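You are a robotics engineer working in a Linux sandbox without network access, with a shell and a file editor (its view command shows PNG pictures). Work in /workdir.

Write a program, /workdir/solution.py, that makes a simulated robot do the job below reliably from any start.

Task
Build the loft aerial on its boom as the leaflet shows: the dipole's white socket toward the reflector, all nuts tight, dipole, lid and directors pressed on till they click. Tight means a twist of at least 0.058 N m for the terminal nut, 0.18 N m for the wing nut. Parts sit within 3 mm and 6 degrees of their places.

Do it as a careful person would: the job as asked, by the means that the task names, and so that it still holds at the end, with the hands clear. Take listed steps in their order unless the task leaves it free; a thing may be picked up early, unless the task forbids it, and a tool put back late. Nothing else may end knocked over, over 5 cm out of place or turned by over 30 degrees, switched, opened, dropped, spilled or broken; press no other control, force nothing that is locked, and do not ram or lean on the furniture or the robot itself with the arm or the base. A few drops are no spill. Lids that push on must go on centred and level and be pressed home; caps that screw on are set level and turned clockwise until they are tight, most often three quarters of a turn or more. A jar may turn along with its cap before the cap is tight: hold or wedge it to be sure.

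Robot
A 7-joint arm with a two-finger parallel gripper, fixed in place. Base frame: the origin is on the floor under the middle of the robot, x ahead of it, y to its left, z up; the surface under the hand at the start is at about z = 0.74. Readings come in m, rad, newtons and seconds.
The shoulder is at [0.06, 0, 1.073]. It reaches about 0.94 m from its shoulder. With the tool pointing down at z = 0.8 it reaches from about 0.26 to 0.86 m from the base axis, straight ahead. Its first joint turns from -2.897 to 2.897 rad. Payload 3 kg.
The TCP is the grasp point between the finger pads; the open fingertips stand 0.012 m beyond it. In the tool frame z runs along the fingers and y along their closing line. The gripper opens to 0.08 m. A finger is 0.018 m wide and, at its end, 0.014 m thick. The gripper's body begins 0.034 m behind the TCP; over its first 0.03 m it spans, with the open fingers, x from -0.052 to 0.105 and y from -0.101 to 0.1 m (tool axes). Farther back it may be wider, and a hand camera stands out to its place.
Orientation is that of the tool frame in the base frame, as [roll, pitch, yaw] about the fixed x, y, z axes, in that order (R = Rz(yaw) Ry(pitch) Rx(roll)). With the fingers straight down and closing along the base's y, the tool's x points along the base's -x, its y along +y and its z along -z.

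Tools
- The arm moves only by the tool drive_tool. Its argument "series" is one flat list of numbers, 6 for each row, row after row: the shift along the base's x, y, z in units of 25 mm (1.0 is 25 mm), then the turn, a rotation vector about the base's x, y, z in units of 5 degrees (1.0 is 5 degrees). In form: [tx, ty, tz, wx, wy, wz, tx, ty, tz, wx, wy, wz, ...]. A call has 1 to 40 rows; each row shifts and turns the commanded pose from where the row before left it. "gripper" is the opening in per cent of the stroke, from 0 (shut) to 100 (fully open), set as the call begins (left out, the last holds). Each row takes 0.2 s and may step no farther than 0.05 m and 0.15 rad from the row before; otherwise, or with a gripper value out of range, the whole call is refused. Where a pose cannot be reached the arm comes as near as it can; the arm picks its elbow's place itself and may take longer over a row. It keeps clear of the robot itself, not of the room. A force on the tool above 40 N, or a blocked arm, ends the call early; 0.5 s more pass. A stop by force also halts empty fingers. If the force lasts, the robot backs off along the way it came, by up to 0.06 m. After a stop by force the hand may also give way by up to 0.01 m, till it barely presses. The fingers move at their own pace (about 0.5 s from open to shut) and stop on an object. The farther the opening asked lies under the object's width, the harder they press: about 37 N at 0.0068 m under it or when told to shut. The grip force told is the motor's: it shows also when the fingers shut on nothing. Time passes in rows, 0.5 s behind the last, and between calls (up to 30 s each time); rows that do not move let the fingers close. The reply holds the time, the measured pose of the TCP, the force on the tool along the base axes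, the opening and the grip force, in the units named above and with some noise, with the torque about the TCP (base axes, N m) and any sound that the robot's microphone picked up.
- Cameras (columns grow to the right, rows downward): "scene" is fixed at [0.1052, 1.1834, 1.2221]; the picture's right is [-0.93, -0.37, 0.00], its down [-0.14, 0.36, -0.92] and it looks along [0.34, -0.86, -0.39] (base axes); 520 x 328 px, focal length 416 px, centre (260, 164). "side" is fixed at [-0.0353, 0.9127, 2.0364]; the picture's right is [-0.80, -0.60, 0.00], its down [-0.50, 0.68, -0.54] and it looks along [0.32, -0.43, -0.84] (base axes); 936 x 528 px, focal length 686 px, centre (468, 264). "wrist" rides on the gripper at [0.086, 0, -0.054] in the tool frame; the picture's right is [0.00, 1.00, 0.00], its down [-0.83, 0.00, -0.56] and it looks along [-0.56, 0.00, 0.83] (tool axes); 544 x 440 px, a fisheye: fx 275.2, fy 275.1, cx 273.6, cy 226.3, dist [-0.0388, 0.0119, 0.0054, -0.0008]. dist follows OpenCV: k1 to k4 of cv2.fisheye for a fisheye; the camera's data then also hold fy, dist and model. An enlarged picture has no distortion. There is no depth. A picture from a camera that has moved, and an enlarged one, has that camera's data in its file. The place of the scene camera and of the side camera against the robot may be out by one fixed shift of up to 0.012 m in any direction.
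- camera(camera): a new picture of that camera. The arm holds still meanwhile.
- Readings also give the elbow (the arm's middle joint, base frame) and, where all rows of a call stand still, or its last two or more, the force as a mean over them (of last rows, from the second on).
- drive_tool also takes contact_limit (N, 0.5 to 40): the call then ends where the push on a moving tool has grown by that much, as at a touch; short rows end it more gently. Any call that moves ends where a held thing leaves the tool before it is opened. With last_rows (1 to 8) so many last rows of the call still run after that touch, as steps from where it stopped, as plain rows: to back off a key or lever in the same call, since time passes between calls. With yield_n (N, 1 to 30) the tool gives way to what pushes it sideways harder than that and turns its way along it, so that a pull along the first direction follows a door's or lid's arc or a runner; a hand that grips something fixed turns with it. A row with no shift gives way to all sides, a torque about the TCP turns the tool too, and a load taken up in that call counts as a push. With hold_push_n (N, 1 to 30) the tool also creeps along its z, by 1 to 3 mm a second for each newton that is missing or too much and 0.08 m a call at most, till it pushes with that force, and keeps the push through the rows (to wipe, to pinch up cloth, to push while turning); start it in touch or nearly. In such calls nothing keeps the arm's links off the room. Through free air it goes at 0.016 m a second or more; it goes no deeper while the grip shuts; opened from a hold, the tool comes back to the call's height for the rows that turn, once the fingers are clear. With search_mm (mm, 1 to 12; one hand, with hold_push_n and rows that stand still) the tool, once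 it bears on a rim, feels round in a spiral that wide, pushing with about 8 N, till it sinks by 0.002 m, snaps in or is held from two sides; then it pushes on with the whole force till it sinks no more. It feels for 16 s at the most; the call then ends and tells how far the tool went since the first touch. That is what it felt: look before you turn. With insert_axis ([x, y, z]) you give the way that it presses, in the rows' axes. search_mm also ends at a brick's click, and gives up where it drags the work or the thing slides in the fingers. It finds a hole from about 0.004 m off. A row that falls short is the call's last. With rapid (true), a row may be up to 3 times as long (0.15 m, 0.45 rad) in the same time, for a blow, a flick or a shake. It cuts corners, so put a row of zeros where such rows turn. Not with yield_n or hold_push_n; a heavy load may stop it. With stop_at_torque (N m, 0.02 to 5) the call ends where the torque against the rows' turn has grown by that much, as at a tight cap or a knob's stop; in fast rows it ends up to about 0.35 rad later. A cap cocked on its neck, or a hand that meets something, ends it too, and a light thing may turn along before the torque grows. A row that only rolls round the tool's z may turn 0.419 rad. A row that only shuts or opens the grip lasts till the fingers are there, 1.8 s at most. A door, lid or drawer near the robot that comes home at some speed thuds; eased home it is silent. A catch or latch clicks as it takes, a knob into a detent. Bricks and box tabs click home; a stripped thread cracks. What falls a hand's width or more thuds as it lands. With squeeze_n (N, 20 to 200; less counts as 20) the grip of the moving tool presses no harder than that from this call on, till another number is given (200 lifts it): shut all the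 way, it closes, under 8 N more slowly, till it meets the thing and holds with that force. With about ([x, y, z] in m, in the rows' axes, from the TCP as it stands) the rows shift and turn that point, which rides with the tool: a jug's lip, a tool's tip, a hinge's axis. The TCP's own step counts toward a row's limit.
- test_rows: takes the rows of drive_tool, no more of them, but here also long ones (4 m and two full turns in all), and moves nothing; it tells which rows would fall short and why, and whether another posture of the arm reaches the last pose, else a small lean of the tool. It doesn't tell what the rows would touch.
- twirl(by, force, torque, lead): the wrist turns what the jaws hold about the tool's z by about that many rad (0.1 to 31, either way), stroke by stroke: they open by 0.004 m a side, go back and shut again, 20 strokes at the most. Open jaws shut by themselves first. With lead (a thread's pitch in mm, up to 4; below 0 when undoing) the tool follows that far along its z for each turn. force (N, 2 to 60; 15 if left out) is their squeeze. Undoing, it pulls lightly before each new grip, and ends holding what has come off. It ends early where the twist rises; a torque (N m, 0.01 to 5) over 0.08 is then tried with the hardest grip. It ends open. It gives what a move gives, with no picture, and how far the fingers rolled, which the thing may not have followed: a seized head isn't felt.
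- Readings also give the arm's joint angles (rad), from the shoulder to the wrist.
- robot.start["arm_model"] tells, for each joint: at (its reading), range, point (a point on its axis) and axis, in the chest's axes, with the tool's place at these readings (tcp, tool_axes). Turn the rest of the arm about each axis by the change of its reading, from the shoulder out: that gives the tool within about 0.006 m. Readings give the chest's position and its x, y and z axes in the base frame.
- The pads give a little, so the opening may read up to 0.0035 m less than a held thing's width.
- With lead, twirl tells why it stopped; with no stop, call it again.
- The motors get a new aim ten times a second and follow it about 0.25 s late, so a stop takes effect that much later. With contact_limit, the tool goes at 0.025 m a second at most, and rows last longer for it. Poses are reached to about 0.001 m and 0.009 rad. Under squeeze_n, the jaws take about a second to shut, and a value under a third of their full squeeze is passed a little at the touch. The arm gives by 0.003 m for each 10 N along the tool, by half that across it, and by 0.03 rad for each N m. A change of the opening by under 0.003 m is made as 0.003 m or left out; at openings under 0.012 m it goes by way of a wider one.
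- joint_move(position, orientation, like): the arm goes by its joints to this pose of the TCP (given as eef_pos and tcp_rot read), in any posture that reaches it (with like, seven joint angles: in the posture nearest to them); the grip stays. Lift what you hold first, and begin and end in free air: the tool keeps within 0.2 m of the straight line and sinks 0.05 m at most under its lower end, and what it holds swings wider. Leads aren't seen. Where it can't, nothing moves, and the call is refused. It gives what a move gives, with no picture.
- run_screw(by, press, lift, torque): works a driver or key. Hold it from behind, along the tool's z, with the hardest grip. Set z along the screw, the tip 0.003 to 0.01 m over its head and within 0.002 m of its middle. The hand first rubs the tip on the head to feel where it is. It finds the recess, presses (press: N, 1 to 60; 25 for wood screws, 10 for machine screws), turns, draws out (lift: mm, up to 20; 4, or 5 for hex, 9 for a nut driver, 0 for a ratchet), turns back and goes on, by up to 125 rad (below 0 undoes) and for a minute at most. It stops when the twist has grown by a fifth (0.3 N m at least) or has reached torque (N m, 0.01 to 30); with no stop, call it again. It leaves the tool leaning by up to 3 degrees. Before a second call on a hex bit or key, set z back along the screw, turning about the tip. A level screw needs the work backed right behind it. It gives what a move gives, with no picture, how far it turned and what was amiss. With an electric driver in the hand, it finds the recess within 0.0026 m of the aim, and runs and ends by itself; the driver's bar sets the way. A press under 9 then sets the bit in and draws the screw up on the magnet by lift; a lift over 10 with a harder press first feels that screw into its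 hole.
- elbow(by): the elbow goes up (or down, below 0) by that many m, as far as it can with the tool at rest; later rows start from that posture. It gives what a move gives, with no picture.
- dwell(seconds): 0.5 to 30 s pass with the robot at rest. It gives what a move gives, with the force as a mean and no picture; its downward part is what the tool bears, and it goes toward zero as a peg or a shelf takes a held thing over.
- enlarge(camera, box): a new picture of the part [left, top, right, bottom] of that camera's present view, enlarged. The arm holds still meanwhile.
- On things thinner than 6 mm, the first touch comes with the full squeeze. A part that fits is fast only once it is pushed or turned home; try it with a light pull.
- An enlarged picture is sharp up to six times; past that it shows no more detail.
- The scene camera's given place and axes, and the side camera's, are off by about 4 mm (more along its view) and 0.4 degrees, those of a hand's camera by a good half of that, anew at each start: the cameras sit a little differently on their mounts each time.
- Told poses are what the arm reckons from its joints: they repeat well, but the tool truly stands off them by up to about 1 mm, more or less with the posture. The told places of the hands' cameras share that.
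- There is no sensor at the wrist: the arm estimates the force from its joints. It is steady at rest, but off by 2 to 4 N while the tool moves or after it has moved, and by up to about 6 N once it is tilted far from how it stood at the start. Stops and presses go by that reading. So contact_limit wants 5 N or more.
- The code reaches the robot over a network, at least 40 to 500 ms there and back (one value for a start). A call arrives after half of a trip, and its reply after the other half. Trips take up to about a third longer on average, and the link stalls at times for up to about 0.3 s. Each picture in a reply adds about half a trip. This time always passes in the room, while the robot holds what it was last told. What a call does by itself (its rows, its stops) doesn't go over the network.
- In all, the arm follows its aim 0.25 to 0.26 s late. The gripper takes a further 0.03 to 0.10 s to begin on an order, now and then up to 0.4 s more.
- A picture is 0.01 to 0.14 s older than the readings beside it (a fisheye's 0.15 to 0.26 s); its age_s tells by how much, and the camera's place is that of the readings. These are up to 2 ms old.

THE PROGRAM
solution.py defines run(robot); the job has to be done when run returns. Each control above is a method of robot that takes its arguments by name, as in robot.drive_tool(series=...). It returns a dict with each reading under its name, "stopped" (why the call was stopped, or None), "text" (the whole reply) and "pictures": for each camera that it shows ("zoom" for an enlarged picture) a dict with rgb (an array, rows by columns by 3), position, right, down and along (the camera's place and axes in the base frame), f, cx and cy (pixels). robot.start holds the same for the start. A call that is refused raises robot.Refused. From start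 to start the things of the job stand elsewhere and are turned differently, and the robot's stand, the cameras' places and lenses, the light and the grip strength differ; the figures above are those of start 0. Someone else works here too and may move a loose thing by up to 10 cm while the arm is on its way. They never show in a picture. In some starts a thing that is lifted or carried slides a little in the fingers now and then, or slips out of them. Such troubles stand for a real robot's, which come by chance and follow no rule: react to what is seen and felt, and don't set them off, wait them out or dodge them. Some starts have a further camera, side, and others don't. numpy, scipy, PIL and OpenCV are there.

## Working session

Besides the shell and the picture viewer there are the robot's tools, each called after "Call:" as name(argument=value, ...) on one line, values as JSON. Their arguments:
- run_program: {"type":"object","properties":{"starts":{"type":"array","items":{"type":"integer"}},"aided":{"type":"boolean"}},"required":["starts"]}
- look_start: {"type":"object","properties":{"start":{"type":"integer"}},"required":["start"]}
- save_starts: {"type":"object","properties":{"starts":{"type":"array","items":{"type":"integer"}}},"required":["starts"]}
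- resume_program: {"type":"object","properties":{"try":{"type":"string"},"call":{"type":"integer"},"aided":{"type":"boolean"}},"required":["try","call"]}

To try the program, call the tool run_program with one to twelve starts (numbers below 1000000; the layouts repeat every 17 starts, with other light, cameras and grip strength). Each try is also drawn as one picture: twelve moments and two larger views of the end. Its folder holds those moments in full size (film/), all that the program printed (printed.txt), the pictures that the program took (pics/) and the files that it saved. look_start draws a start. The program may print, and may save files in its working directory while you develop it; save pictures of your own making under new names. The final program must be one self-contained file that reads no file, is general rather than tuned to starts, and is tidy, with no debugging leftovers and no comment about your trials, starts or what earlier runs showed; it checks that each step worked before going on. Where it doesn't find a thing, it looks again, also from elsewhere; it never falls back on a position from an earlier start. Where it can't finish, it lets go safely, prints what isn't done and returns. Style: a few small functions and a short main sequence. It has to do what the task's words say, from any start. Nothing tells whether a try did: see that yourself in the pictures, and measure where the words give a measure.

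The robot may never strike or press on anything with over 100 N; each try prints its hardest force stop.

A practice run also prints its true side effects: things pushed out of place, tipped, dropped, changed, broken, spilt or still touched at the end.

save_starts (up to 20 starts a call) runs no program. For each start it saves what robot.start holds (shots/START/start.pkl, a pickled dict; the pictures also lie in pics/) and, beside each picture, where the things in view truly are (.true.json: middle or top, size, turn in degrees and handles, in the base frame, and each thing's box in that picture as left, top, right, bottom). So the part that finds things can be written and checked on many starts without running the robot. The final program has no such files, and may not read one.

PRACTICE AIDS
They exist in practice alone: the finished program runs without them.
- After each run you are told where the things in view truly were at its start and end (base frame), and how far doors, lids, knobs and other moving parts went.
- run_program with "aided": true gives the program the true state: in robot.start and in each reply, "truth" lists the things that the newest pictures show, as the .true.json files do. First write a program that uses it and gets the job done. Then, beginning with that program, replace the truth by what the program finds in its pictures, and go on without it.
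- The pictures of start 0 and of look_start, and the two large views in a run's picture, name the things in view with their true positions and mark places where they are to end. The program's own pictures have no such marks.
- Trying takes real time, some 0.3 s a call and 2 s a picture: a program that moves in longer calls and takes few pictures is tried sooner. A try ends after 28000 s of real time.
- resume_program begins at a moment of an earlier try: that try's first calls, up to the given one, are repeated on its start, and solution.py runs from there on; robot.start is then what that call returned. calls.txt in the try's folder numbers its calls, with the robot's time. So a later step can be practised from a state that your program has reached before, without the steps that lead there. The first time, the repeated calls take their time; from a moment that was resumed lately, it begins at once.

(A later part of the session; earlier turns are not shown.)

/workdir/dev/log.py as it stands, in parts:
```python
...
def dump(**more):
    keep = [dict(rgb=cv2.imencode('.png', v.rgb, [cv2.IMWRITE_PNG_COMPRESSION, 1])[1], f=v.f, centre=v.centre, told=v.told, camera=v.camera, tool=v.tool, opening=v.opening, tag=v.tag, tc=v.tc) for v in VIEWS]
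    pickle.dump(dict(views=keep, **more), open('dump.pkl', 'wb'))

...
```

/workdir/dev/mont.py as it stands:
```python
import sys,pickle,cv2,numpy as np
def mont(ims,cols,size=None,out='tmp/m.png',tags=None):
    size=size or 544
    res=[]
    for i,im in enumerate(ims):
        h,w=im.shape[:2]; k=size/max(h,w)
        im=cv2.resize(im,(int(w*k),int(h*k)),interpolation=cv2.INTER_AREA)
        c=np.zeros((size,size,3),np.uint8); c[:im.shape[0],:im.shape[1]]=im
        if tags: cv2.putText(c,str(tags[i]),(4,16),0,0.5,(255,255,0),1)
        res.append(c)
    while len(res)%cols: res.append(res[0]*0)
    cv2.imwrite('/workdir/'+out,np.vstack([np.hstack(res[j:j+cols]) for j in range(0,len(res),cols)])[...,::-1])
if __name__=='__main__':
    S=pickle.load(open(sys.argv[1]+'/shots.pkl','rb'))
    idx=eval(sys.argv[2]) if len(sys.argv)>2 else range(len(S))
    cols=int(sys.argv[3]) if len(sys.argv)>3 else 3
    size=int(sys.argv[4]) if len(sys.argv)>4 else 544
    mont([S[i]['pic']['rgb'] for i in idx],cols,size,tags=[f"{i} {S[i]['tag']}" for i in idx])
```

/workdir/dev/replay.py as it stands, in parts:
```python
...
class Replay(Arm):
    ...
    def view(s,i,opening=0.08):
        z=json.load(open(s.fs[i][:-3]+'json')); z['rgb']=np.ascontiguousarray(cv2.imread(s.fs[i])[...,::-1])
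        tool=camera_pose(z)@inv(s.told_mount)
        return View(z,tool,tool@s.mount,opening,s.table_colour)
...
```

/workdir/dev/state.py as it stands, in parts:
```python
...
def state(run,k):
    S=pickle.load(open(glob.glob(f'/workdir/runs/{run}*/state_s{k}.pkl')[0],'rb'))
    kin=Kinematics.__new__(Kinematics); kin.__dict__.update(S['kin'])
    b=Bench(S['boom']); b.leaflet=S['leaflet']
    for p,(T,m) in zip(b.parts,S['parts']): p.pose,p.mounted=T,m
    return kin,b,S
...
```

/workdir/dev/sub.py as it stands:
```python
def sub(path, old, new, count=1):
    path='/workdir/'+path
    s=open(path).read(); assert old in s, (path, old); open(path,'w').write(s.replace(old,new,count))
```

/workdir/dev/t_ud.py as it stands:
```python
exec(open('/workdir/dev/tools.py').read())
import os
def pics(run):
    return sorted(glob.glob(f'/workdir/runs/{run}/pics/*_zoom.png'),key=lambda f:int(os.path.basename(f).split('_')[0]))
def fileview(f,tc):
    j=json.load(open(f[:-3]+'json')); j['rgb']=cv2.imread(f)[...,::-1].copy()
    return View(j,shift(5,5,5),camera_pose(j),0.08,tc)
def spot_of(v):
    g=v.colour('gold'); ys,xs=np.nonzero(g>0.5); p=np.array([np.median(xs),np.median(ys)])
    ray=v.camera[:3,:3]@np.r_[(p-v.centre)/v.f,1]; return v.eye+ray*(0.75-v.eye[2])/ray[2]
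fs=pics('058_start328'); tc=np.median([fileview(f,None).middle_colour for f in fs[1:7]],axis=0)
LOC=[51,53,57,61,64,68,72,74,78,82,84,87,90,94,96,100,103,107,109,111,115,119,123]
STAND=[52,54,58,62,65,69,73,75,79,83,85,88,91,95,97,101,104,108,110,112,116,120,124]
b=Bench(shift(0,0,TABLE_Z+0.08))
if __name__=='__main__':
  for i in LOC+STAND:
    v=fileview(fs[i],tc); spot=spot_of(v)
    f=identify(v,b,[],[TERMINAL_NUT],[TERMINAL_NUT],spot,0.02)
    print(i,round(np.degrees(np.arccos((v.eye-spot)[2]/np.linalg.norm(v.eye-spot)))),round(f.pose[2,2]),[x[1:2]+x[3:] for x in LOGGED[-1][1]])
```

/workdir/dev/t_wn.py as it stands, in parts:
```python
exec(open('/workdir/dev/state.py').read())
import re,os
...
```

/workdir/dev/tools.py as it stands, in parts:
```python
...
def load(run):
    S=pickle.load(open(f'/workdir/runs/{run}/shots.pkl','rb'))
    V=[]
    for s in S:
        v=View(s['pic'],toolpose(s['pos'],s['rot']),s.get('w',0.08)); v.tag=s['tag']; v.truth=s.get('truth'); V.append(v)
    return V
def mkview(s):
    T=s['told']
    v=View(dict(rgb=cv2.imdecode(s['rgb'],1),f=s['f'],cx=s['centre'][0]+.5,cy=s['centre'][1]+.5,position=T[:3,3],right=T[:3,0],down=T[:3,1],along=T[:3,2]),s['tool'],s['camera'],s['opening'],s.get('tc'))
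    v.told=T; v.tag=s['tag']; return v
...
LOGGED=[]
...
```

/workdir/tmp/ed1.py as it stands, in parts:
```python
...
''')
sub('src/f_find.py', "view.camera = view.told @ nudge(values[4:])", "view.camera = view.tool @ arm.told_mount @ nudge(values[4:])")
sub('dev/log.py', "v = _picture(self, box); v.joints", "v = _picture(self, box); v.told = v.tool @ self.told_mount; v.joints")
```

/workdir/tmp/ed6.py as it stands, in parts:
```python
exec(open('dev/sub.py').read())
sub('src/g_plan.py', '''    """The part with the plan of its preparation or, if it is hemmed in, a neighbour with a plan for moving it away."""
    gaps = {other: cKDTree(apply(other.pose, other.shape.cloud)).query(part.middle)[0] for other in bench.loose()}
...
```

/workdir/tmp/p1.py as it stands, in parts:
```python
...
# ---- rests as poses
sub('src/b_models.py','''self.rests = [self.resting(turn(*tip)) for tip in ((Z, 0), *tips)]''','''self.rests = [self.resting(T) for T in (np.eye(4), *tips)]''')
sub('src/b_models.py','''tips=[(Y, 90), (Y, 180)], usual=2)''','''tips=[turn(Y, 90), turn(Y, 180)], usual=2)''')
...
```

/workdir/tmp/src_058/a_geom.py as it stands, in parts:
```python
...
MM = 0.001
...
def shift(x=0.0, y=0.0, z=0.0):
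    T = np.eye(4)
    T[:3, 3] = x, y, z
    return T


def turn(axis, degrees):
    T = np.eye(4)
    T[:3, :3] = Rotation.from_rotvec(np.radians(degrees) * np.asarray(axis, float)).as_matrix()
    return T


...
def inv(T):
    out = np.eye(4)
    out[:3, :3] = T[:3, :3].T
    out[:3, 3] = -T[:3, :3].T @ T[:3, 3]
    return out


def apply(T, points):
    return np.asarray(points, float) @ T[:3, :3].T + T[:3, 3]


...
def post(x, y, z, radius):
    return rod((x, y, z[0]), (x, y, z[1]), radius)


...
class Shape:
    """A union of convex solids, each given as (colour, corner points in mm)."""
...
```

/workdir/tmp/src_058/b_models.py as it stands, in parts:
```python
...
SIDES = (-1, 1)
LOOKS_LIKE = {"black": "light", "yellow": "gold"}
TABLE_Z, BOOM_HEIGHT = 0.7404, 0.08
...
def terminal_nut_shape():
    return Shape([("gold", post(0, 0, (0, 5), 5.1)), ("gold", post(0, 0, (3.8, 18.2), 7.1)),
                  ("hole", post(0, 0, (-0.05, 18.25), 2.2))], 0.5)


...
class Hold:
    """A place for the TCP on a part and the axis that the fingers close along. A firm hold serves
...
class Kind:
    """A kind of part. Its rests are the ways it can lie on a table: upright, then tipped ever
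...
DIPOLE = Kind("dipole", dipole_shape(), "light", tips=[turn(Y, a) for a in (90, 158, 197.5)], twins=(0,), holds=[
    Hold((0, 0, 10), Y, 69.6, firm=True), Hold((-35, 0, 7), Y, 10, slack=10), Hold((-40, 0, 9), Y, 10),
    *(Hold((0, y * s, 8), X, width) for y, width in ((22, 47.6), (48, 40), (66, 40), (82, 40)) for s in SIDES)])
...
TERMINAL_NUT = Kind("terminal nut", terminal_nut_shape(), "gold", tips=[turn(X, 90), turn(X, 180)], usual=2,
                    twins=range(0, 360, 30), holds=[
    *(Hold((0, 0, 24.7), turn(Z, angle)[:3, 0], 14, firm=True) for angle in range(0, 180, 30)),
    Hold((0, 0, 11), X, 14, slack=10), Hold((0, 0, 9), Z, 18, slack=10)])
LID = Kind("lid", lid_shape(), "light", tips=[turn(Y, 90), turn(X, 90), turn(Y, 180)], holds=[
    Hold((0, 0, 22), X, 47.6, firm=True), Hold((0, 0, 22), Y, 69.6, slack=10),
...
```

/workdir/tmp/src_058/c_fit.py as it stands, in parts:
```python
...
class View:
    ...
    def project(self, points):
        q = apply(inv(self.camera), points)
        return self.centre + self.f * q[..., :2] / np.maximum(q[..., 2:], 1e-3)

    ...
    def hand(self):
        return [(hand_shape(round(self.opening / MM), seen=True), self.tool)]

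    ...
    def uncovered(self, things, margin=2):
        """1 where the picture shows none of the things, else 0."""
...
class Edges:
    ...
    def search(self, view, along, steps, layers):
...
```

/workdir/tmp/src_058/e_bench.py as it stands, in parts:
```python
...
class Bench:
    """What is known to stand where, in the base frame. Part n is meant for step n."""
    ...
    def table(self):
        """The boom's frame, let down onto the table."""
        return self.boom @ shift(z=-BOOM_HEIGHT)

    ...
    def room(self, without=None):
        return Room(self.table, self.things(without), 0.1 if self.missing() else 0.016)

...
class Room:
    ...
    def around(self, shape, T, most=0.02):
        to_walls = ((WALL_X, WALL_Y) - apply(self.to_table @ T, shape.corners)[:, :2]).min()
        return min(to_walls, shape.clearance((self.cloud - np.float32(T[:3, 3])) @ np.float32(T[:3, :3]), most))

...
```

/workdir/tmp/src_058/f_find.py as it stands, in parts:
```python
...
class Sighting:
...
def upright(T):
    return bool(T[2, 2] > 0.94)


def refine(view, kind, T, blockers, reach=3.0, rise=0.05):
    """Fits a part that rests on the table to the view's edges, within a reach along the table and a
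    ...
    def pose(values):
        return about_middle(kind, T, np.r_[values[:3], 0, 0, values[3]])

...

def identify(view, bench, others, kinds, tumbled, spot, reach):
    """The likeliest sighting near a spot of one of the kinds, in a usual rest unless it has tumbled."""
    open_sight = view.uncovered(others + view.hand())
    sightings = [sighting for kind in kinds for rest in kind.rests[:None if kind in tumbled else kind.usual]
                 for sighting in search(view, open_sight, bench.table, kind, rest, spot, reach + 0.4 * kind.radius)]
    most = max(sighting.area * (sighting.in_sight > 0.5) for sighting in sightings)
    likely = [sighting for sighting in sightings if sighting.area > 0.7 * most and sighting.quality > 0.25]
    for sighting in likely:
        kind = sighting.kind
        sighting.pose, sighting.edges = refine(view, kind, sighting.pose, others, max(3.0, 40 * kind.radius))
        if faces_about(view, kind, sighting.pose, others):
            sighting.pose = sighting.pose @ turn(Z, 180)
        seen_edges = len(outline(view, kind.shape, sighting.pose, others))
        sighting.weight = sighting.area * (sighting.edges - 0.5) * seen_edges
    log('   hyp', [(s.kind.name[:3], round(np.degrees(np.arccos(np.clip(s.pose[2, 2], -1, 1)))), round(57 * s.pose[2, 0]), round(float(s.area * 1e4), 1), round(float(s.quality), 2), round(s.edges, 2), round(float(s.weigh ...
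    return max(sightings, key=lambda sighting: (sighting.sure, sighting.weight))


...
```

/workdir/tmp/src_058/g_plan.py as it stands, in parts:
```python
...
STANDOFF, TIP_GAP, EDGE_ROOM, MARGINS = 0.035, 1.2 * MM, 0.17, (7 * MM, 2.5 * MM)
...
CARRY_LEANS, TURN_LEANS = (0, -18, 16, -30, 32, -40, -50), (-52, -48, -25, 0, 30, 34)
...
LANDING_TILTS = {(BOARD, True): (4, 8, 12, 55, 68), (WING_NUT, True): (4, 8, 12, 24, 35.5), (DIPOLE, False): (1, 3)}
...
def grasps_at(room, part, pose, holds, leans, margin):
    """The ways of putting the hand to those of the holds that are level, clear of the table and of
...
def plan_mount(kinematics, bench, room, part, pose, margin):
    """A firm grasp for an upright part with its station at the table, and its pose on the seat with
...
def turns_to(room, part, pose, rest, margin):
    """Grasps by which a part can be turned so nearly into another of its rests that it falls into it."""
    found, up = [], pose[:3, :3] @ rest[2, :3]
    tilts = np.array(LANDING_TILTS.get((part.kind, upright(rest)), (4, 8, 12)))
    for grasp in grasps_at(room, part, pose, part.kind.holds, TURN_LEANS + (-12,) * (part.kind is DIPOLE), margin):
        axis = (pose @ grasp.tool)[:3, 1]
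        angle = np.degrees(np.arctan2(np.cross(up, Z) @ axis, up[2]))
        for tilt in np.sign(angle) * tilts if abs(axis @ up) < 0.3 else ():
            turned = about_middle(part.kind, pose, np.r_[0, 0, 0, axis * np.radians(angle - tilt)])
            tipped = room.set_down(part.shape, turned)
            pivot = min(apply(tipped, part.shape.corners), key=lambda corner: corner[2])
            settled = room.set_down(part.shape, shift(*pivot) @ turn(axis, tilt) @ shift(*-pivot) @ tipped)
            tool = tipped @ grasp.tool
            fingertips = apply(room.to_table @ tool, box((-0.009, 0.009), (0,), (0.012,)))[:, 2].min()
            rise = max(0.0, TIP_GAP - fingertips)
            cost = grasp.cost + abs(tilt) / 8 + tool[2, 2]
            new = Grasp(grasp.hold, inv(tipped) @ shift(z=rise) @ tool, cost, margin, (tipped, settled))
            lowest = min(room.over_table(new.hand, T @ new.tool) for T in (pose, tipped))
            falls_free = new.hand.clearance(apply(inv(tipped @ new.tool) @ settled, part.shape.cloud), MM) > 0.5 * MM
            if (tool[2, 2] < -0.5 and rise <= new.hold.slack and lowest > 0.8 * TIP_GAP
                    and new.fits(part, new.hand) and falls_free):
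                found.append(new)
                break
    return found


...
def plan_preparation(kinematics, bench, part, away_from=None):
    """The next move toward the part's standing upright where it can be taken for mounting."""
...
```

```bash
cd /workdir && cat > dev/t_ud2.py <<'EOF'
__name__='x'
exec(open('/workdir/dev/t_ud.py').read())
N=pickle.load(open('/workdir/tmp/nutviews.pkl','rb'))
def mid_spot(v):
    h,w=v.rgb.shape[:2]; ray=v.camera[:3,:3]@np.r_[((w/2,h/2)-v.centre)/v.f,1]; return v.eye+ray*(0.75-v.eye[2])/ray[2]
def face(v,T):
    ring=np.vstack([post(0,0,(18.2,18.2),r) for r in (3.2,4,4.8,5.6)])*MM
    g=cv2.remap(v.smooth.sum(2),np.float32(v.project(apply(T,ring)))[None],None,cv2.INTER_LINEAR)[0]
    return np.percentile(g,5)/np.median(g)
def slant(v,spot): return round(np.degrees(np.arccos((v.eye-spot)[2]/np.linalg.norm(v.eye-spot))))
def up_fit(v,b,spot):
    s=search(v,v.uncovered(v.hand()),b.table,TERMINAL_NUT,TERMINAL_NUT.rests[0],spot,0.02)[0]
    return refine(v,TERMINAL_NUT,s.pose,[])
for name,idx in (('loc',LOC),('stand',STAND)):
    r=[]
    for i in idx:
        v=fileview(fs[i],tc); spot=spot_of(v); T,sh=up_fit(v,b,spot); r.append((slant(v,spot),round(float(face(v,T)),2)))
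    print('down',name,sorted(r))
for name in ('loc','stand'):
    r=[]
    for o in N:
        if o['what']==name and o['tilt']<20:
            v=mkview(o['raw']); spot=mid_spot(v); T,sh=up_fit(v,Bench(o['boom']),spot); r.append((round(float(face(v,T)),2),slant(v,spot),round(sh,2),o['run'][-3:],o['i']))
    print('up',name,len(r),sorted(r)[:25],np.median([x[0] for x in r]))
EOF
time python dev/t_ud2.py
```

```text
down loc [(14, nan), (14, nan), (14, nan), (15, nan), (15, nan), (15, nan), (15, nan), (15, nan), (20, nan), (21, nan), (21, nan), (21, nan), (21, nan), (30, nan), (34, nan), (34, nan), (34, nan), (34, nan), (34, nan), (34, nan), (34, nan), (34, nan), (34, nan)]
down stand [(38, nan), (38, nan), (38, nan), (39, nan), (39, nan), (39, nan), (39, nan), (39, nan), (39, nan), (39, nan), (39, nan), (39, nan), (39, nan), (40, nan), (40, nan), (40, nan), (40, nan), (42, nan), (42, nan), (42, nan), (43, nan), (43, nan), (43, nan)]
up loc 170 [(nan, 1, 0.94, '222', 52), (nan, 13, 1.0, '222', 54), (nan, 1, 0.99, '222', 57), (nan, 13, 1.0, '222', 59), (nan, 22, 1.0, '222', 61), (nan, 1, 1.0, '222', 64), (nan, 13, 1.0, '222', 66), (nan, 22, 1.0, '222', 68), (nan, 13, 1.0, '222', 72), (nan, 1, 0.88, '222', 78), (nan, 13, 1.0, '222', 80), (nan, 1, 0.94, '222', 83), (nan, 13, 1.0, '222', 85), (nan, 1, 0.91, '222', 88), (nan, 13, 1.0, '222', 90), (nan, 1, 0.93, '206', 43), (nan, 1, 1.0, '210', 43), (nan, 1, 1.0, '210', 51), (nan, 1, 1.0, '212', 43), (nan, 1, 0.99, '212', 51), (nan, 1, 1.0, '213', 47), (nan, 1, 1.0, '213', 53), (nan, 1, 1.0, '214', 81), (nan, 13, 1.0, '214', 87), (nan, 32, 1.0, '215', 59)] nan
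up stand 141 [(nan, 37, 1.0, '222', 55), (nan, 37, 1.0, '222', 62), (nan, 37, 1.0, '222', 73), (nan, 37, 1.0, '222', 81), (nan, 37, 1.0, '222', 86), (nan, 38, 1.0, '222', 91), (nan, 39, 0.96, '206', 44), (nan, 39, 0.96, '210', 44), (nan, 38, 0.97, '210', 52), (nan, 39, 1.0, '212', 44), (nan, 39, 0.97, '212', 52), (nan, 38, 0.97, '213', 48), (nan, 38, 0.99, '213', 54), (nan, 39, 0.97, '214', 82), (nan, 39, 0.97, '214', 88), (nan, 39, 0.94, '215', 60), (nan, 39, 0.94, '215', 66), (nan, 38, 1.0, '217', 54), (nan, 38, 0.99, '217', 62), (nan, 38, 0.99, '219', 50), (nan, 38, 0.98, '219', 58), (nan, 39, 0.94, '220', 44), (nan, 39, 0.98, '220', 52), (nan, 38, 0.98, '208', 50), (nan, 38, 0.97, '208', 56)] nan/workdir/src/a_geom.py:91: RuntimeWarning: invalid value encountered in divide
  ring = np.cos(angles) * u / np.linalg.norm(u) + np.sin(angles) * v / np.linalg.norm(v)
/workdir/dev/t_ud2.py:9: RuntimeWarning: invalid value encountered in scalar divide
  return np.percentile(g,5)/np.median(g)

real	0m39.662s
user	0m38.760s
sys	0m0.636s
```

```bash
cd /workdir && sed -i 's/(18.2,18.2)/(18.1,18.2)/' dev/t_ud2.py && python dev/t_ud2.py
```

```text
down loc [(14, 0.49), (14, 0.58), (14, 0.67), (15, 0.48), (15, 0.49), (15, 0.49), (15, 0.56), (15, 0.61), (20, 0.54), (21, 0.45), (21, 0.45), (21, 0.5), (21, 0.51), (30, 0.15), (34, 0.04), (34, 0.08), (34, 0.09), (34, 0.11), (34, 0.11), (34, 0.11), (34, 0.12), (34, 0.12), (34, 0.12)]
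down stand [(38, 0.11), (38, 0.14), (38, 0.17), (39, 0.06), (39, 0.06), (39, 0.08), (39, 0.08), (39, 0.09), (39, 0.09), (39, 0.1), (39, 0.1), (39, 0.12), (39, 0.15), (40, 0.07), (40, 0.09), (40, 0.09), (40, 0.09), (42, 0.06), (42, 0.1), (42, 0.14), (43, 0.08), (43, 0.14), (43, 0.15)]
up loc 170 [(0.32, 13, 1.0, '222', 85), (0.32, 13, 1.0, '222', 90), (0.41, 13, 1.0, '222', 59), (0.44, 13, 1.0, '222', 66), (0.57, 33, 1.0, '249', 69), (0.59, 13, 1.0, '232', 69), (0.65, 1, 1.0, '281', 62), (0.66, 1, 0.96, '280', 60), (0.7, 2, 1.0, '232', 66), (0.7, 13, 1.0, '231', 61), (0.71, 13, 1.0, '222', 80), (0.72, 1, 0.94, '246', 55), (0.77, 13, 1.0, '222', 72), (0.77, 33, 1.0, '232', 78), (0.78, 1, 0.98, '250', 57), (0.8, 1, 0.99, '280', 66), (0.81, 1, 0.98, '246', 23), (0.82, 1, 0.89, '225', 51), (0.82, 1, 0.95, '280', 21), (0.82, 1, 0.98, '280', 20), (0.82, 1, 1.0, '273', 55), (0.82, 1, 1.0, '273', 55), (0.82, 1, 1.0, '273', 55), (0.82, 13, 1.0, '214', 87), (0.83, 1, 1.0, '214', 81)] 0.93
up stand 141 [(0.59, 39, 0.95, '260', 77), (0.75, 38, 0.97, '210', 52), (0.75, 39, 0.97, '214', 88), (0.77, 38, 0.96, '243', 58), (0.77, 39, 0.98, '257', 71), (0.79, 38, 0.99, '245', 51), (0.79, 39, 0.98, '273', 50), (0.8, 38, 0.99, '209', 61), (0.8, 38, 0.99, '241', 71), (0.82, 38, 0.99, '249', 60), (0.82, 39, 0.96, '273', 56), (0.82, 39, 0.98, '274', 58), (0.83, 38, 0.97, '277', 69), (0.83, 38, 0.99, '246', 56), (0.83, 40, 0.96, '276', 51), (0.83, 40, 0.96, '276', 57), (0.84, 38, 0.97, '243', 52), (0.84, 38, 0.98, '245', 62), (0.84, 39, 0.96, '232', 79), (0.85, 38, 0.99, '217', 62), (0.85, 38, 1.0, '259', 54), (0.85, 39, 1.0, '258', 127), (0.86, 38, 1.0, '259', 60), (0.86, 39, 1.0, '275', 57), (0.87, 37, 0.99, '225', 58)] 0.93
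```

```bash
cd /workdir && cat > dev/t_ud3.py <<'EOF'
__name__='x'
exec(open('/workdir/dev/t_ud.py').read())
import collections
N=pickle.load(open('/workdir/tmp/nutviews.pkl','rb'))
def mid_spot(v):
    h,w=v.rgb.shape[:2]; ray=v.camera[:3,:3]@np.r_[((w/2,h/2)-v.centre)/v.f,1]; return v.eye+ray*(0.75-v.eye[2])/ray[2]
def slant(v,spot): return round(np.degrees(np.arccos((v.eye-spot)[2]/np.linalg.norm(v.eye-spot))))
var=sys.argv[1]
LOOKS_LIKE['neck']='gold'
base=[("gold", post(0, 0, (3.8, 18.2), 7.1)),("hole", post(0, 0, (-0.05, 18.25), 2.2))]
shapes={'old':[("gold", post(0, 0, (0, 5), 5.1))]+base,'neck':[("neck", post(0, 0, (0, 3.85), 5.1))]+base}
K=Kind("terminal nut", Shape(shapes[var],0.5), "gold", tips=[turn(X, 90), turn(X, 180)], usual=2, twins=range(0, 360, 30))
def one(v,b,spot):
    f=identify(v,b,[],[K],[K],spot,0.02); h=LOGGED[-1][1]
    return f,{t:max([x[-1] for x in h if x[1]==t],default=-9) for t in (0,90,180)},h
for i in LOC:
    v=fileview(fs[i],tc); spot=spot_of(v); f,w,h=one(v,b,spot)
    print(i,slant(v,spot),round(f.pose[2,2]),[x[1:2]+x[5:] for x in h])
res={}
for k,o in enumerate(N):
    if o['what']=='loc' and (o['tilt']<20 or k%2==0):
        v=mkview(o['raw']); spot=mid_spot(v); f,w,h=one(v,Bench(o['boom']),spot)
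        res[k]=(round(o['tilt']/90)*90,f.pose,f.edges,f.sure,h,slant(v,spot))
pickle.dump(res,open(f'/workdir/tmp/ud_{var}.pkl','wb'))
print(collections.Counter((r[0],round(r[1][2,2]),bool(r[3])) for r in res.values()))
EOF
(python dev/t_ud3.py old > tmp/ud_old.txt 2>&1 &) ; time python dev/t_ud3.py neck; sleep 5; tail -1 tmp/ud_old.txt
```

```text
51 34 -1 [(0, 0.81, 0.8), (90, 0.73, 0.8), (90, 0.57, 0.3), (180, 0.83, 1.0)]
53 15 1 [(0, 0.97, 0.8), (90, 0.41, -0.2), (90, 0.39, -0.2), (180, 0.64, 0.3)]
57 21 1 [(0, 0.95, 0.8), (90, 0.47, -0.1), (90, 0.43, -0.2), (180, 0.78, 0.7)]
61 34 -1 [(0, 0.82, 0.8), (90, 0.72, 0.7), (90, 0.65, 0.6), (180, 0.87, 1.1)]
64 14 1 [(0, 0.98, 0.8), (90, 0.5, -0.0), (90, 0.35, -0.3), (180, 0.79, 0.7)]
68 20 1 [(0, 0.98, 0.9), (90, 0.48, -0.1), (90, 0.43, -0.2), (180, 0.75, 0.6)]
72 34 -1 [(0, 0.83, 0.8), (90, 0.63, 0.5), (90, 0.57, 0.3), (180, 0.94, 1.3)]
74 14 1 [(0, 0.98, 0.8), (90, 0.48, -0.0), (90, 0.36, -0.3), (180, 0.68, 0.4)]
78 21 1 [(0, 0.95, 0.9), (90, 0.46, -0.1), (90, 0.44, -0.1), (180, 0.74, 0.6)]
82 34 -1 [(0, 0.84, 0.8), (90, 0.69, 0.7), (90, 0.62, 0.5), (180, 0.97, 1.4)]
84 15 1 [(0, 0.96, 0.7), (90, 0.44, -0.1), (90, 0.34, -0.3), (180, 0.68, 0.4)]
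87 21 1 [(0, 0.96, 0.9), (90, 0.47, -0.1), (90, 0.49, -0.0), (180, 0.77, 0.7)]
90 14 1 [(0, 1.0, 0.8), (90, 0.4, -0.2), (90, 0.28, -0.4), (180, 0.69, 0.5)]
94 34 -1 [(0, 0.82, 0.7), (90, 0.63, 0.4), (90, 0.56, 0.2), (180, 0.94, 1.2)]
96 30 1 [(0, 0.86, 0.8), (90, 0.55, 0.2), (90, 0.49, -0.0), (180, 0.79, 0.8)]
100 34 -1 [(0, 0.83, 0.8), (90, 0.7, 0.7), (90, 0.61, 0.4), (180, 0.96, 1.3)]
103 15 1 [(0, 0.94, 0.7), (90, 0.43, -0.1), (90, 0.36, -0.3), (180, 0.62, 0.3)]
107 34 -1 [(0, 0.79, 0.7), (90, 0.58, 0.3), (90, 0.58, 0.3), (180, 0.82, 0.9)]
109 34 -1 [(0, 0.81, 0.7), (90, 0.7, 0.7), (90, 0.64, 0.5), (180, 0.94, 1.3)]
111 15 1 [(0, 0.95, 0.7), (90, 0.49, -0.0), (90, 0.38, -0.2), (180, 0.58, 0.2)]
115 21 1 [(0, 0.95, 0.9), (90, 0.5, 0.0), (90, 0.47, -0.1), (180, 0.78, 0.7)]
119 34 -1 [(0, 0.81, 0.8), (90, 0.72, 0.8), (90, 0.62, 0.5), (180, 0.96, 1.3)]
123 15 1 [(0, 0.94, 0.8), (90, 0.47, -0.1), (90, 0.4, -0.2), (180, 0.66, 0.4)]
Counter({(90, 0, True): 230, (0, 1, True): 170})
Counter({(90, 0, True): 230, (0, 1, True): 170})
real	2m50.168s
user	2m48.215s
sys	0m0.529s
```

```bash
cd /workdir && cat dev/t_rest.py dev/st_turn.py dev/state.py | head -120; python - <<'EOF'
exec(open('/workdir/dev/tools.py').read())
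a=pickle.load(open('/workdir/tmp/ud_old.pkl','rb')); b=pickle.load(open('/workdir/tmp/ud_neck.pkl','rb'))
for t in (0,90):
    d=np.array([(np.linalg.norm(apply(a[k][1],TERMINAL_NUT.middle)-apply(b[k][1],TERMINAL_NUT.middle))*1000,np.degrees(np.arccos(np.clip(a[k][1][:3,2]@b[k][1][:3,2],-1,1))),a[k][2],b[k][2]) for k in a if a[k][0]==t])
    print(t,np.percentile(d,[0,5,50,95,100],axis=0))
EOF
```

```text
exec(open('/workdir/dev/t_plan.py').read().split("if __name__")[0])
n=int(sys.argv[1]); rng=np.random.default_rng(n)
for k in eval(sys.argv[2]):
    for r,rest in enumerate(STEPS[k][0].rests):
        if r==0: continue
        b,kin=make(n%17); p=b.parts[k]
        for o in b.parts[:k]: o.pose=b.seat(o); o.mounted=True
        for _ in range(500):
            T=b.table@shift(rng.uniform(-0.25,0.6),rng.uniform(-0.17,0.2))@turn(Z,rng.uniform(0,360))@rest
            if b.room(p).around(p.shape,T)>0.01 and np.linalg.norm(T[:2,3]-(0.06,0))<0.75: break
        p.pose=T; out=[f'{apply(inv(b.table),p.middle)[:2].round(2)} R={np.linalg.norm(p.middle[:2]-(0.06,0)):.2f}']; t=time.time()
        for _ in range(6):
            m=next(filter(None,(plan_mount(kin,b,b.room(p),p,p.pose,mg) for mg in MARGINS)),None)
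            if m or not prep(kin,b,p,out,''): break
            out[-1]+=f'->{np.degrees(np.arccos(np.clip(p.pose[2,2],-1,1))):.0f}'
        if not m or len(sys.argv)>3: print(p.kind.name,round(np.degrees(np.arccos(rest[2,2]))),r,bool(m),round(time.time()-t),' '.join(out),flush=True)
import re,glob,collections,sys
d=collections.defaultdict(list)
for f in sorted(glob.glob(f'runs/{sys.argv[1]}_*/log.txt')):
    k=None
    for l in open(f):
        if l.startswith('PREP'):
            m=re.match(r'PREP (.*?) hold (\d+) twist (\S+) margin \S+ lean (\S+) (\S+) to .* tilt (\[.*\])',l); t=eval(m[6]) if m else [0,0]; name=m[1] if m else ""
            k=None if t[0]==t[1] else (name.split()[-1] if "dir" in name else name,int(m[2]),round(float(m[4])),round(float(m[5])),t[0],t[1]); dn=None; w=None
        elif k and l.startswith('gripped'): w=float(l.split()[1])
        elif k and l.startswith('down'): dn=eval(l[5:])[2]
        elif k and l.startswith('TROUBLE'): d[k].append('T'); k=None
        elif k and l.startswith('locate') and name in l:
            up=float(re.search(r' up (\S+)',l)[1]); d[k].append('ok' if abs(up-__import__('math').cos(k[5]/57.3))<0.1 else f'BAD({f.split("start")[1][:3]} w{w} dn{dn:.1f})'); k=None
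for k,v in sorted(d.items()): print(k,v.count('ok'),'ok',v.count('T'),'T',[x for x in v if x not in('ok','T')])
exec(open('/workdir/dev/tools.py').read())
class FakeArm:
    pass
def state(run,k):
    S=pickle.load(open(glob.glob(f'/workdir/runs/{run}*/state_s{k}.pkl')[0],'rb'))
    kin=Kinematics.__new__(Kinematics); kin.__dict__.update(S['kin'])
    b=Bench(S['boom']); b.leaflet=S['leaflet']
    for p,(T,m) in zip(b.parts,S['parts']): p.pose,p.mounted=T,m
    return kin,b,S
def plot(b,extra=(),k=700):
    im=np.full((int(0.75*k),int(1.4*k),3),255,'u1')
    P=lambda p:(np.c_[p[:,0]+0.5,0.5-p[:,1]]*k)
    for (s,T),c in [(t,(60,60,60)) for t in b.things()[:1]]+[(t,(200,200,200)) for t in b.things()[1:2]]+[(t,(30,30,220)) for t in b.things()[2:]]+[(t,(220,30,30)) for t in extra]:
        for so in s.solids: cv2.polylines(im,[cv2.convexHull(P(apply(inv(b.table)@T,so)).astype('i4'))],True,c)
    r=P(apply(inv(b.table),[(0.06,0,0)]))[0].astype(int)
    for R in (0.8,0.9): cv2.circle(im,tuple(r.tolist()),int(R*k),(0,160,0))
    return im
0 [[0.     0.     0.7634 0.7634]
 [0.     0.     0.906  0.906 ]
 [0.     0.     1.     1.    ]
 [0.0482 0.     1.     1.    ]
 [0.2302 0.     1.     1.    ]]
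90 [[0.0085 0.0011 0.8279 0.7737]
 [0.0369 0.0112 0.854  0.8432]
 [0.0862 0.1312 0.8756 0.8782]
 [0.1609 0.542  0.9754 0.986 ]
 [0.2161 1.0502 0.992  1.    ]]
```

```bash
cd /workdir && cat > dev/t_ud4.py <<'EOF'
exec(open('/workdir/dev/state.py').read())
rng=np.random.default_rng(int(sys.argv[1]))
runs=[d for d in sorted(glob.glob('/workdir/runs/0[3-5]*/state_s4.pkl'))]
for n in range(int(sys.argv[2])):
    run=rng.choice(runs).split('/')[-2]; kin,b,S=state(run,4); p=b.parts[4]
    if p.mounted or not b.parts[3].mounted: continue
    rest=TERMINAL_NUT.rests[2]
    def reset(spot): return shift(*spot[:2],b.table[2,3])@turn(Z,rng.uniform(-5,35))@rest
    for _ in range(500):
        T=reset(apply(b.table,(rng.uniform(-0.25,0.7),rng.uniform(-0.17,0.22),0)))
        if b.room(p).around(p.shape,T)>0.008 and np.linalg.norm(T[:2,3]-(0.06,0))<0.78: break
    p.pose=T; out=[f'{run[-3:]} {apply(inv(b.table),p.middle)[:2].round(2)}']; t=time.time()
    for _ in range(7):
        m=next(filter(None,(plan_mount(kin,b,b.room(p),p,p.pose,mg) for mg in MARGINS)),None)
        if m: break
        plan=plan_preparation(kin,b,p)
        if not plan: out.append('NONE'); break
        g,src,tg,settled=plan
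        p.pose=reset(apply(settled,p.kind.middle)) if settled[2,2]<-0.9 else settled
        out.append(f"h{'R' if g.hold.rough else p.kind.holds.index(g.hold)} lean {np.degrees(np.arcsin(-src.tool[2,0])):.0f}/{np.degrees(np.arcsin(-tg.tool[2,0])):.0f} ->{np.degrees(np.arccos(np.clip(p.pose[2,2],-1,1))):.0f}")
    print(bool(m),round(time.time()-t),' | '.join(out),flush=True)
EOF
(python dev/t_ud4.py 1 25 > tmp/a.txt 2>&1 &); timeout 500 python dev/t_ud4.py 2 25; sleep 10; cat tmp/a.txt
```

```text
True 2 284 [0.03 0.15] | hR lean -18/-18 ->180 | h6 lean 30/-48 ->90 | h6 lean 34/-48 ->0
False 1 234 [0.15 0.08] | NONE
True 1 273 [ 0.12 -0.1 ] | h6 lean -30/-30 ->180 | h6 lean 34/-48 ->90 | h6 lean 34/-48 ->0
False 4 275 [0.63 0.01] | h6 lean 0/0 ->180 | h6 lean 0/0 ->180 | h6 lean 0/0 ->180 | h6 lean 0/0 ->180 | h6 lean 0/0 ->180 | h6 lean 0/0 ->180 | h6 lean 0/0 ->180
True 5 252 [0.24 0.06] | hR lean 16/16 ->180 | h6 lean 0/0 ->180 | h6 lean 0/0 ->180 | h6 lean 30/-48 ->90 | h6 lean 34/-48 ->0
True 3 249 [0.54 0.02] | hR lean -30/-30 ->180 | h6 lean 34/-48 ->90 | h6 lean 34/-48 ->0
False 6 280 [-0.04 -0.13] | hR lean -30/-30 ->180 | h6 lean 0/0 ->180 | h6 lean 0/0 ->180 | h6 lean 0/0 ->180 | h6 lean 0/0 ->180 | h6 lean 0/0 ->180 | h6 lean 0/0 ->180
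True 3 260 [-0.09 -0.1 ] | hR lean -50/-50 ->180 | h6 lean 30/-48 ->90 | h6 lean -52/34 ->0
True 1 218 [ 0.54 -0.13] | h6 lean 34/-48 ->90 | h6 lean 34/-48 ->0
False 5 209 [0.21 0.07] | hR lean -18/-18 ->180 | h6 lean 0/0 ->180 | h6 lean 0/0 ->180 | h6 lean 0/0 ->180 | h6 lean 0/0 ->180 | h6 lean 0/0 ->180 | h6 lean 0/0 ->180
True 2 219 [ 0.28 -0.15] | h6 lean 16/16 ->180 | h6 lean 34/-48 ->90 | h6 lean 30/-48 ->0
True 2 275 [ 0.5  -0.16] | h6 lean -30/-30 ->180 | h6 lean 30/-48 ->90 | h6 lean -52/34 ->0
False 6 271 [-0.15 -0.15] | hR lean 16/16 ->180 | h6 lean -18/-18 ->180 | h6 lean 0/0 ->180 | h6 lean 0/0 ->180 | h6 lean 0/0 ->180 | h6 lean 0/0 ->180 | h6 lean 0/0 ->180
True 1 283 [-0.11 -0.09] | h6 lean -40/-40 ->180 | h6 lean 34/-48 ->90 | h6 lean 34/-48 ->0
False 5 234 [ 0.48 -0.15] | hR lean 0/0 ->180 | h6 lean 0/0 ->180 | h6 lean 0/0 ->180 | h6 lean 0/0 ->180 | h6 lean 0/0 ->180 | h6 lean 0/0 ->180 | h6 lean 0/0 ->180
False 5 271 [ 0.33 -0.14] | h6 lean -50/-50 ->180 | h6 lean 0/0 ->180 | h6 lean 0/0 ->180 | h6 lean 0/0 ->180 | h6 lean 0/0 ->180 | h6 lean 30/-48 ->90 | h6 lean 34/-48 ->0
True 2 279 [ 0.5  -0.01] | h6 lean 16/16 ->180 | h6 lean 0/0 ->180 | h6 lean 0/0 ->180 | h6 lean 30/-48 ->90 | h6 lean 34/-48 ->0
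False 1 265 [-0.07  0.04] | NONE
False 2 260 [-0.06 -0.07] | NONE
False 4 219 [ 0.53 -0.12] | hR lean -18/-18 ->180 | h6 lean 0/0 ->180 | h6 lean 0/0 ->180 | h6 lean 0/0 ->180 | h6 lean 0/0 ->180 | h6 lean 0/0 ->180 | h6 lean 0/0 ->180
True 2 284 [-0.02 -0.11] | hR lean -50/-50 ->180 | h6 lean 0/0 ->180 | h6 lean 34/-48 ->90 | h6 lean 34/-48 ->0
True 3 267 [0.42 0.12] | h6 lean 32/32 ->180 | h6 lean 0/0 ->180 | h6 lean 30/-48 ->90 | h6 lean 34/-48 ->0
False 3 267 [0.03 0.08] | NONE
True 2 250 [-0.1   0.03] | h6 lean -40/-40 ->180 | h6 lean 0/0 ->180 | h6 lean 34/-48 ->90 | h6 lean 34/-48 ->0
False 3 232 [-0.19  0.15] | h6 lean 0/0 ->180 | h6 lean 0/0 ->180 | h6 lean 0/0 ->180 | h6 lean 0/0 ->180 | h6 lean 0/0 ->180 | h6 lean 30/-48 ->90 | h6 lean 34/-48 ->0
True 4 257 [ 0.65 -0.11] | hR lean 0/0 ->180 | h6 lean 30/-48 ->90 | h6 lean 30/-48 ->0
False 1 260 [0.15 0.15] | NONE
False 1 272 [0.06 0.14] | NONE
False 4 265 [ 0.18 -0.12] | h6 lean 16/16 ->180 | h6 lean 0/0 ->180 | h6 lean 0/0 ->180 | h6 lean 0/0 ->180 | h6 lean 0/0 ->180 | h6 lean 0/0 ->180 | h6 lean 0/0 ->180
True 3 218 [ 0.26 -0.06] | hR lean -50/-50 ->180 | h6 lean 0/0 ->180 | h6 lean 0/0 ->180 | h6 lean 34/-48 ->90 | h6 lean 34/-48 ->0
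False 6 277 [0.34 0.13] | hR lean 0/0 ->180 | h6 lean 0/0 ->180 | h6 lean 0/0 ->180 | h6 lean 0/0 ->180 | h6 lean 0/0 ->180 | h6 lean 0/0 ->180 | h6 lean 0/0 ->180
False 1 231 [-0.    0.16] | NONE
True 2 267 [0.24 0.12] | h6 lean 0/0 ->180 | h6 lean 34/-48 ->90 | h6 lean 34/-48 ->0
True 2 216 [ 0.5 -0.1] | hR lean 0/0 ->180 | h6 lean 30/-48 ->90 | h6 lean -52/34 ->0
True 1 275 [0.58 0.01] | h6 lean 30/-48 ->90 | h6 lean -52/34 ->0
True 2 273 [0.36 0.11] | h6 lean -30/-30 ->180 | h6 lean 34/-48 ->90 | h6 lean 30/-48 ->0
False 1 208 [-0.05  0.08] | NONE
False 3 274 [-0.11  0.02] | h6 lean 16/16 ->180 | h6 lean 0/0 ->180 | h6 lean 0/0 ->180 | h6 lean 0/0 ->180 | h6 lean 0/0 ->180 | h6 lean 0/0 ->180 | h6 lean 0/0 ->180
True 1 273 [ 0.38 -0.07] | hR lean 0/0 ->180 | h6 lean 34/-48 ->90 | h6 lean 34/-48 ->0
False 3 273 [ 0.11 -0.05] | NONE
False 3 284 [-0.08 -0.02] | hR lean -50/-50 ->180 | h6 lean 0/0 ->180 | h6 lean 0/0 ->180 | h6 lean 0/0 ->180 | h6 lean 0/0 ->180 | h6 lean 30/-48 ->90 | h6 lean 34/-48 ->0
False 5 209 [0.35 0.15] | hR lean -30/-30 ->180 | h6 lean 0/0 ->180 | h6 lean 0/0 ->180 | h6 lean 0/0 ->180 | h6 lean 0/0 ->180 | h6 lean 0/0 ->180 | h6 lean 0/0 ->180
False 3 277 [ 0.11 -0.01] | NONE
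False 3 266 [0.1 0. ] | NONE
False 3 252 [-0.15 -0.09] | h6 lean 16/16 ->180 | h6 lean 0/0 ->180 | h6 lean 0/0 ->180 | h6 lean 0/0 ->180 | h6 lean 0/0 ->180 | h6 lean 0/0 ->180 | h6 lean 0/0 ->180
True 3 277 [0.62 0.1 ] | h6 lean 0/0 ->180 | h6 lean 34/-48 ->90 | h6 lean 34/-48 ->0
True 6 270 [ 0.21 -0.09] | hR lean 0/0 ->180 | h6 lean -48/34 ->90 | h6 lean 34/-48 ->0
True 2 241 [0.03 0.13] | hR lean -30/-30 ->180 | h6 lean 0/0 ->180 | h6 lean 30/-48 ->90 | h6 lean -52/34 ->0
False 3 281 [ 0.13 -0.05] | NONE
True 3 282 [ 0.45 -0.1 ] | h6 lean -52/34 ->90 | h6 lean -52/34 ->0
```

```bash
cd /workdir && python - <<'EOF'
exec(open('dev/sub.py').read())
sub('src/b_models.py','LOOKS_LIKE = {"black": "light", "yellow": "gold"}','LOOKS_LIKE = {"black": "light", "yellow": "gold", "neck": "gold"}')
sub('src/b_models.py','''    return Shape([("gold", post(0, 0, (0, 5), 5.1)), ("gold", post(0, 0, (3.8, 18.2), 7.1)),''','''    return Shape([("neck", post(0, 0, (0, 3.85), 5.1)), ("gold", post(0, 0, (3.8, 18.2), 7.1)),''')
sub('src/b_models.py','''    *(Hold((0, 0, 24.7), turn(Z, angle)[:3, 0], 14, firm=True) for angle in range(0, 180, 30)),
    Hold((0, 0, 11), X, 14, slack=10), Hold((0, 0, 9), Z, 18, slack=10)])''','''    *(Hold((0, 0, 24.7), turn(Z, angle)[:3, 0], 14, firm=True) for angle in range(0, 180, 30)),
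    *(Hold((0, 0, 11), turn(Z, angle)[:3, 0], 14, slack=10) for angle in range(0, 180, 30)),
    Hold((0, 0, 9), Z, 18, slack=10)])''')
sub('src/g_plan.py','''    found, up = [], pose[:3, :3] @ rest[2, :3]
    tilts = np.array(LANDING_TILTS.get((part.kind, upright(rest)), (4, 8, 12)))
    for grasp in grasps_at(room, part, pose, part.kind.holds, TURN_LEANS + (-12,) * (part.kind is DIPOLE), margin):
''','''    found, ups = [], (rest @ part.kind.twins[:1 if upright(rest) else None])[:, 2, :3] @ pose[:3, :3].T
    tilts = np.array(LANDING_TILTS.get((part.kind, upright(rest)), (4, 8, 12)))
    grasps = grasps_at(room, part, pose, part.kind.holds, TURN_LEANS + (-12,) * (part.kind is DIPOLE), margin)
    for grasp, up in itertools.product(grasps, ups):
''')
sub('src/f_find.py','''def identify(view, bench, others, kinds, tumbled, spot, reach):''','''def stands_on_its_head(view, kind, T):
    """Whether a close, low view shows a terminal nut's dark hole and neck where the pose has its flat top."""
    top = np.vstack([post(0, 0, (18.1, 18.2), radius) for radius in (3.2, 4, 4.8, 5.6)]) * MM
    shades = cv2.remap(view.smooth.sum(2), np.float32([view.project(apply(T, top))]), None, cv2.INTER_LINEAR)
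    return kind is TERMINAL_NUT and upright(T) and np.percentile(shades, 5) < 0.28 * np.median(shades)


def identify(view, bench, others, kinds, tumbled, spot, reach):''')
EOF
grep -n "side = next" -B2 -A22 src/h_handle.py | head -5
(python dev/t_ud4.py 1 25 > tmp/a.txt 2>&1 &); timeout 500 python dev/t_ud4.py 2 25; sleep 10; cat tmp/a.txt
```

```text
65-        if part.leans or part.mounted:
66-            return
67:        side = next(part.slants) if part.tumbled else SLANTS[0] if kind is WING_NUT else Z
68-        view = look_at(arm, bench, part.middle, kind.radius + 0.03, 0.17 + kind.radius, side, part)
69-        found = identify(view, bench, bench.things(part), alike, [kind] if part.tumbled else [], part.middle, 0.02)
True 2 284 [0.03 0.15] | hR lean -18/-18 ->180 | h9 lean -52/34 ->90 | h9 lean -52/34 ->0
False 2 234 [0.15 0.08] | NONE
True 4 273 [ 0.12 -0.1 ] | h6 lean -30/-30 ->180 | h6 lean 34/-48 ->90 | h6 lean 34/-48 ->0
True 2 275 [0.63 0.01] | h9 lean 30/-48 ->90 | h9 lean 34/-48 ->0
True 2 276 [-0.15 -0.09] | h10 lean -52/34 ->90 | h10 lean -52/34 ->0
True 1 219 [0.4  0.16] | h6 lean 34/-48 ->90 | h6 lean 30/-48 ->0
True 5 252 [0.24 0.06] | h9 lean 34/-48 ->90 | h9 lean -48/34 ->0
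True 2 249 [0.17 0.18] | h10 lean 16/16 ->180 | h11 lean -52/34 ->90 | h11 lean 34/-48 ->0
True 3 252 [ 0.41 -0.04] | h6 lean -52/34 ->90 | h6 lean 34/-48 ->0
True 6 259 [-0.04 -0.13] | hR lean -30/-30 ->180 | h9 lean -52/34 ->90 | h9 lean -52/34 ->0
True 2 267 [0.67 0.06] | h7 lean 30/-48 ->90 | h7 lean -52/34 ->0
True 2 252 [-0.08  0.07] | h10 lean 30/-48 ->90 | h10 lean 30/-48 ->0
True 1 218 [ 0.54 -0.13] | h7 lean 34/-48 ->90 | h7 lean 34/-48 ->0
True 6 209 [0.21 0.07] | h8 lean -18/-18 ->180 | h8 lean 30/-48 ->90 | h8 lean 30/-48 ->0
True 2 283 [0.3  0.07] | h10 lean 16/16 ->180 | h6 lean -52/34 ->90 | h6 lean 30/-48 ->0
False 2 279 [-0.03  0.1 ] | NONE
True 1 218 [-0.24 -0.05] | h7 lean -52/34 ->90 | h7 lean 30/-48 ->0
True 1 211 [-0.2  -0.02] | h6 lean -52/34 ->90 | h6 lean -52/34 ->0
True 1 281 [-0.24 -0.11] | h9 lean -52/34 ->90 | h9 lean -52/34 ->0
True 7 260 [ 0.17 -0.05] | hR lean -40/-40 ->180 | h6 lean 34/-48 ->90 | h6 lean 34/-48 ->0
True 2 274 [0.28 0.13] | h10 lean -52/34 ->90 | h10 lean 34/-48 ->0
True 1 281 [-0.07  0.01] | h7 lean -52/34 ->90 | h7 lean 34/-48 ->0
True 5 274 [0.68 0.07] | h8 lean 0/0 ->180 | h10 lean 34/-48 ->90 | h10 lean -52/34 ->0
True 1 281 [ 0.5  -0.01] | h8 lean 30/-48 ->90 | h8 lean -52/34 ->0
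True 1 247 [ 0.67 -0.15] | h10 lean -52/34 ->90 | h10 lean -52/34 ->0
True 3 257 [ 0.65 -0.11] | h8 lean -52/34 ->90 | h8 lean -52/34 ->0
False 3 260 [0.14 0.04] | NONE
True 1 273 [ 0.26 -0.04] | h9 lean 34/-48 ->90 | h9 lean 34/-48 ->0
True 1 279 [ 0.13 -0.09] | h6 lean -52/34 ->90 | h6 lean 34/-48 ->0
True 3 209 [ 0.01 -0.11] | hR lean -50/-50 ->180 | h8 lean -52/34 ->90 | h8 lean -48/34 ->0
False 2 279 [-0.14  0.07] | NONE
True 1 246 [ 0.19 -0.15] | h11 lean -52/34 ->90 | h11 lean 30/-48 ->0
True 1 271 [0.56 0.06] | h8 lean -48/34 ->90 | h8 lean 34/-48 ->0
True 1 245 [0.23 0.03] | h8 lean 34/-48 ->90 | h8 lean -48/34 ->0
True 1 284 [-0.11  0.15] | h10 lean -52/34 ->90 | h10 lean -52/34 ->0
True 1 279 [-0.17  0.16] | h11 lean -52/34 ->90 | h11 lean 34/-48 ->0
True 1 281 [-0.24  0.08] | h10 lean -52/34 ->90 | h10 lean -52/34 ->0
False 3 250 [ 0.02 -0.09] | NONE
True 1 284 [0.51 0.21] | h11 lean 30/-48 ->90 | h11 lean -52/34 ->0
True 1 211 [-0.23  0.09] | h11 lean -52/34 ->90 | h11 lean -52/34 ->0
True 5 258 [0.54 0.18] | h8 lean 0/0 ->180 | h6 lean 34/-48 ->90 | h6 lean 30/-48 ->0
True 2 275 [-0.05  0.15] | h8 lean -18/-18 ->180 | h9 lean -52/34 ->90 | h9 lean -52/34 ->0
True 1 280 [-0.09 -0.02] | h10 lean -52/34 ->90 | h10 lean -52/34 ->0
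True 1 209 [-0.08 -0.02] | h10 lean 30/-48 ->90 | h10 lean 34/-48 ->0
False 4 275 [-0.   -0.01] | NONE
False 3 246 [0.11 0.11] | NONE
True 2 272 [-0.01 -0.14] | h10 lean -52/34 ->90 | h10 lean 30/-48 ->0
True 1 273 [ 0.41 -0.12] | h11 lean -48/34 ->90 | h11 lean 34/-48 ->0
True 1 280 [0.15 0.09] | h10 lean -48/34 ->90 | h10 lean 34/-48 ->0
True 5 231 [0.55 0.11] | h8 lean 34/-48 ->90 | h8 lean -48/34 ->0
```

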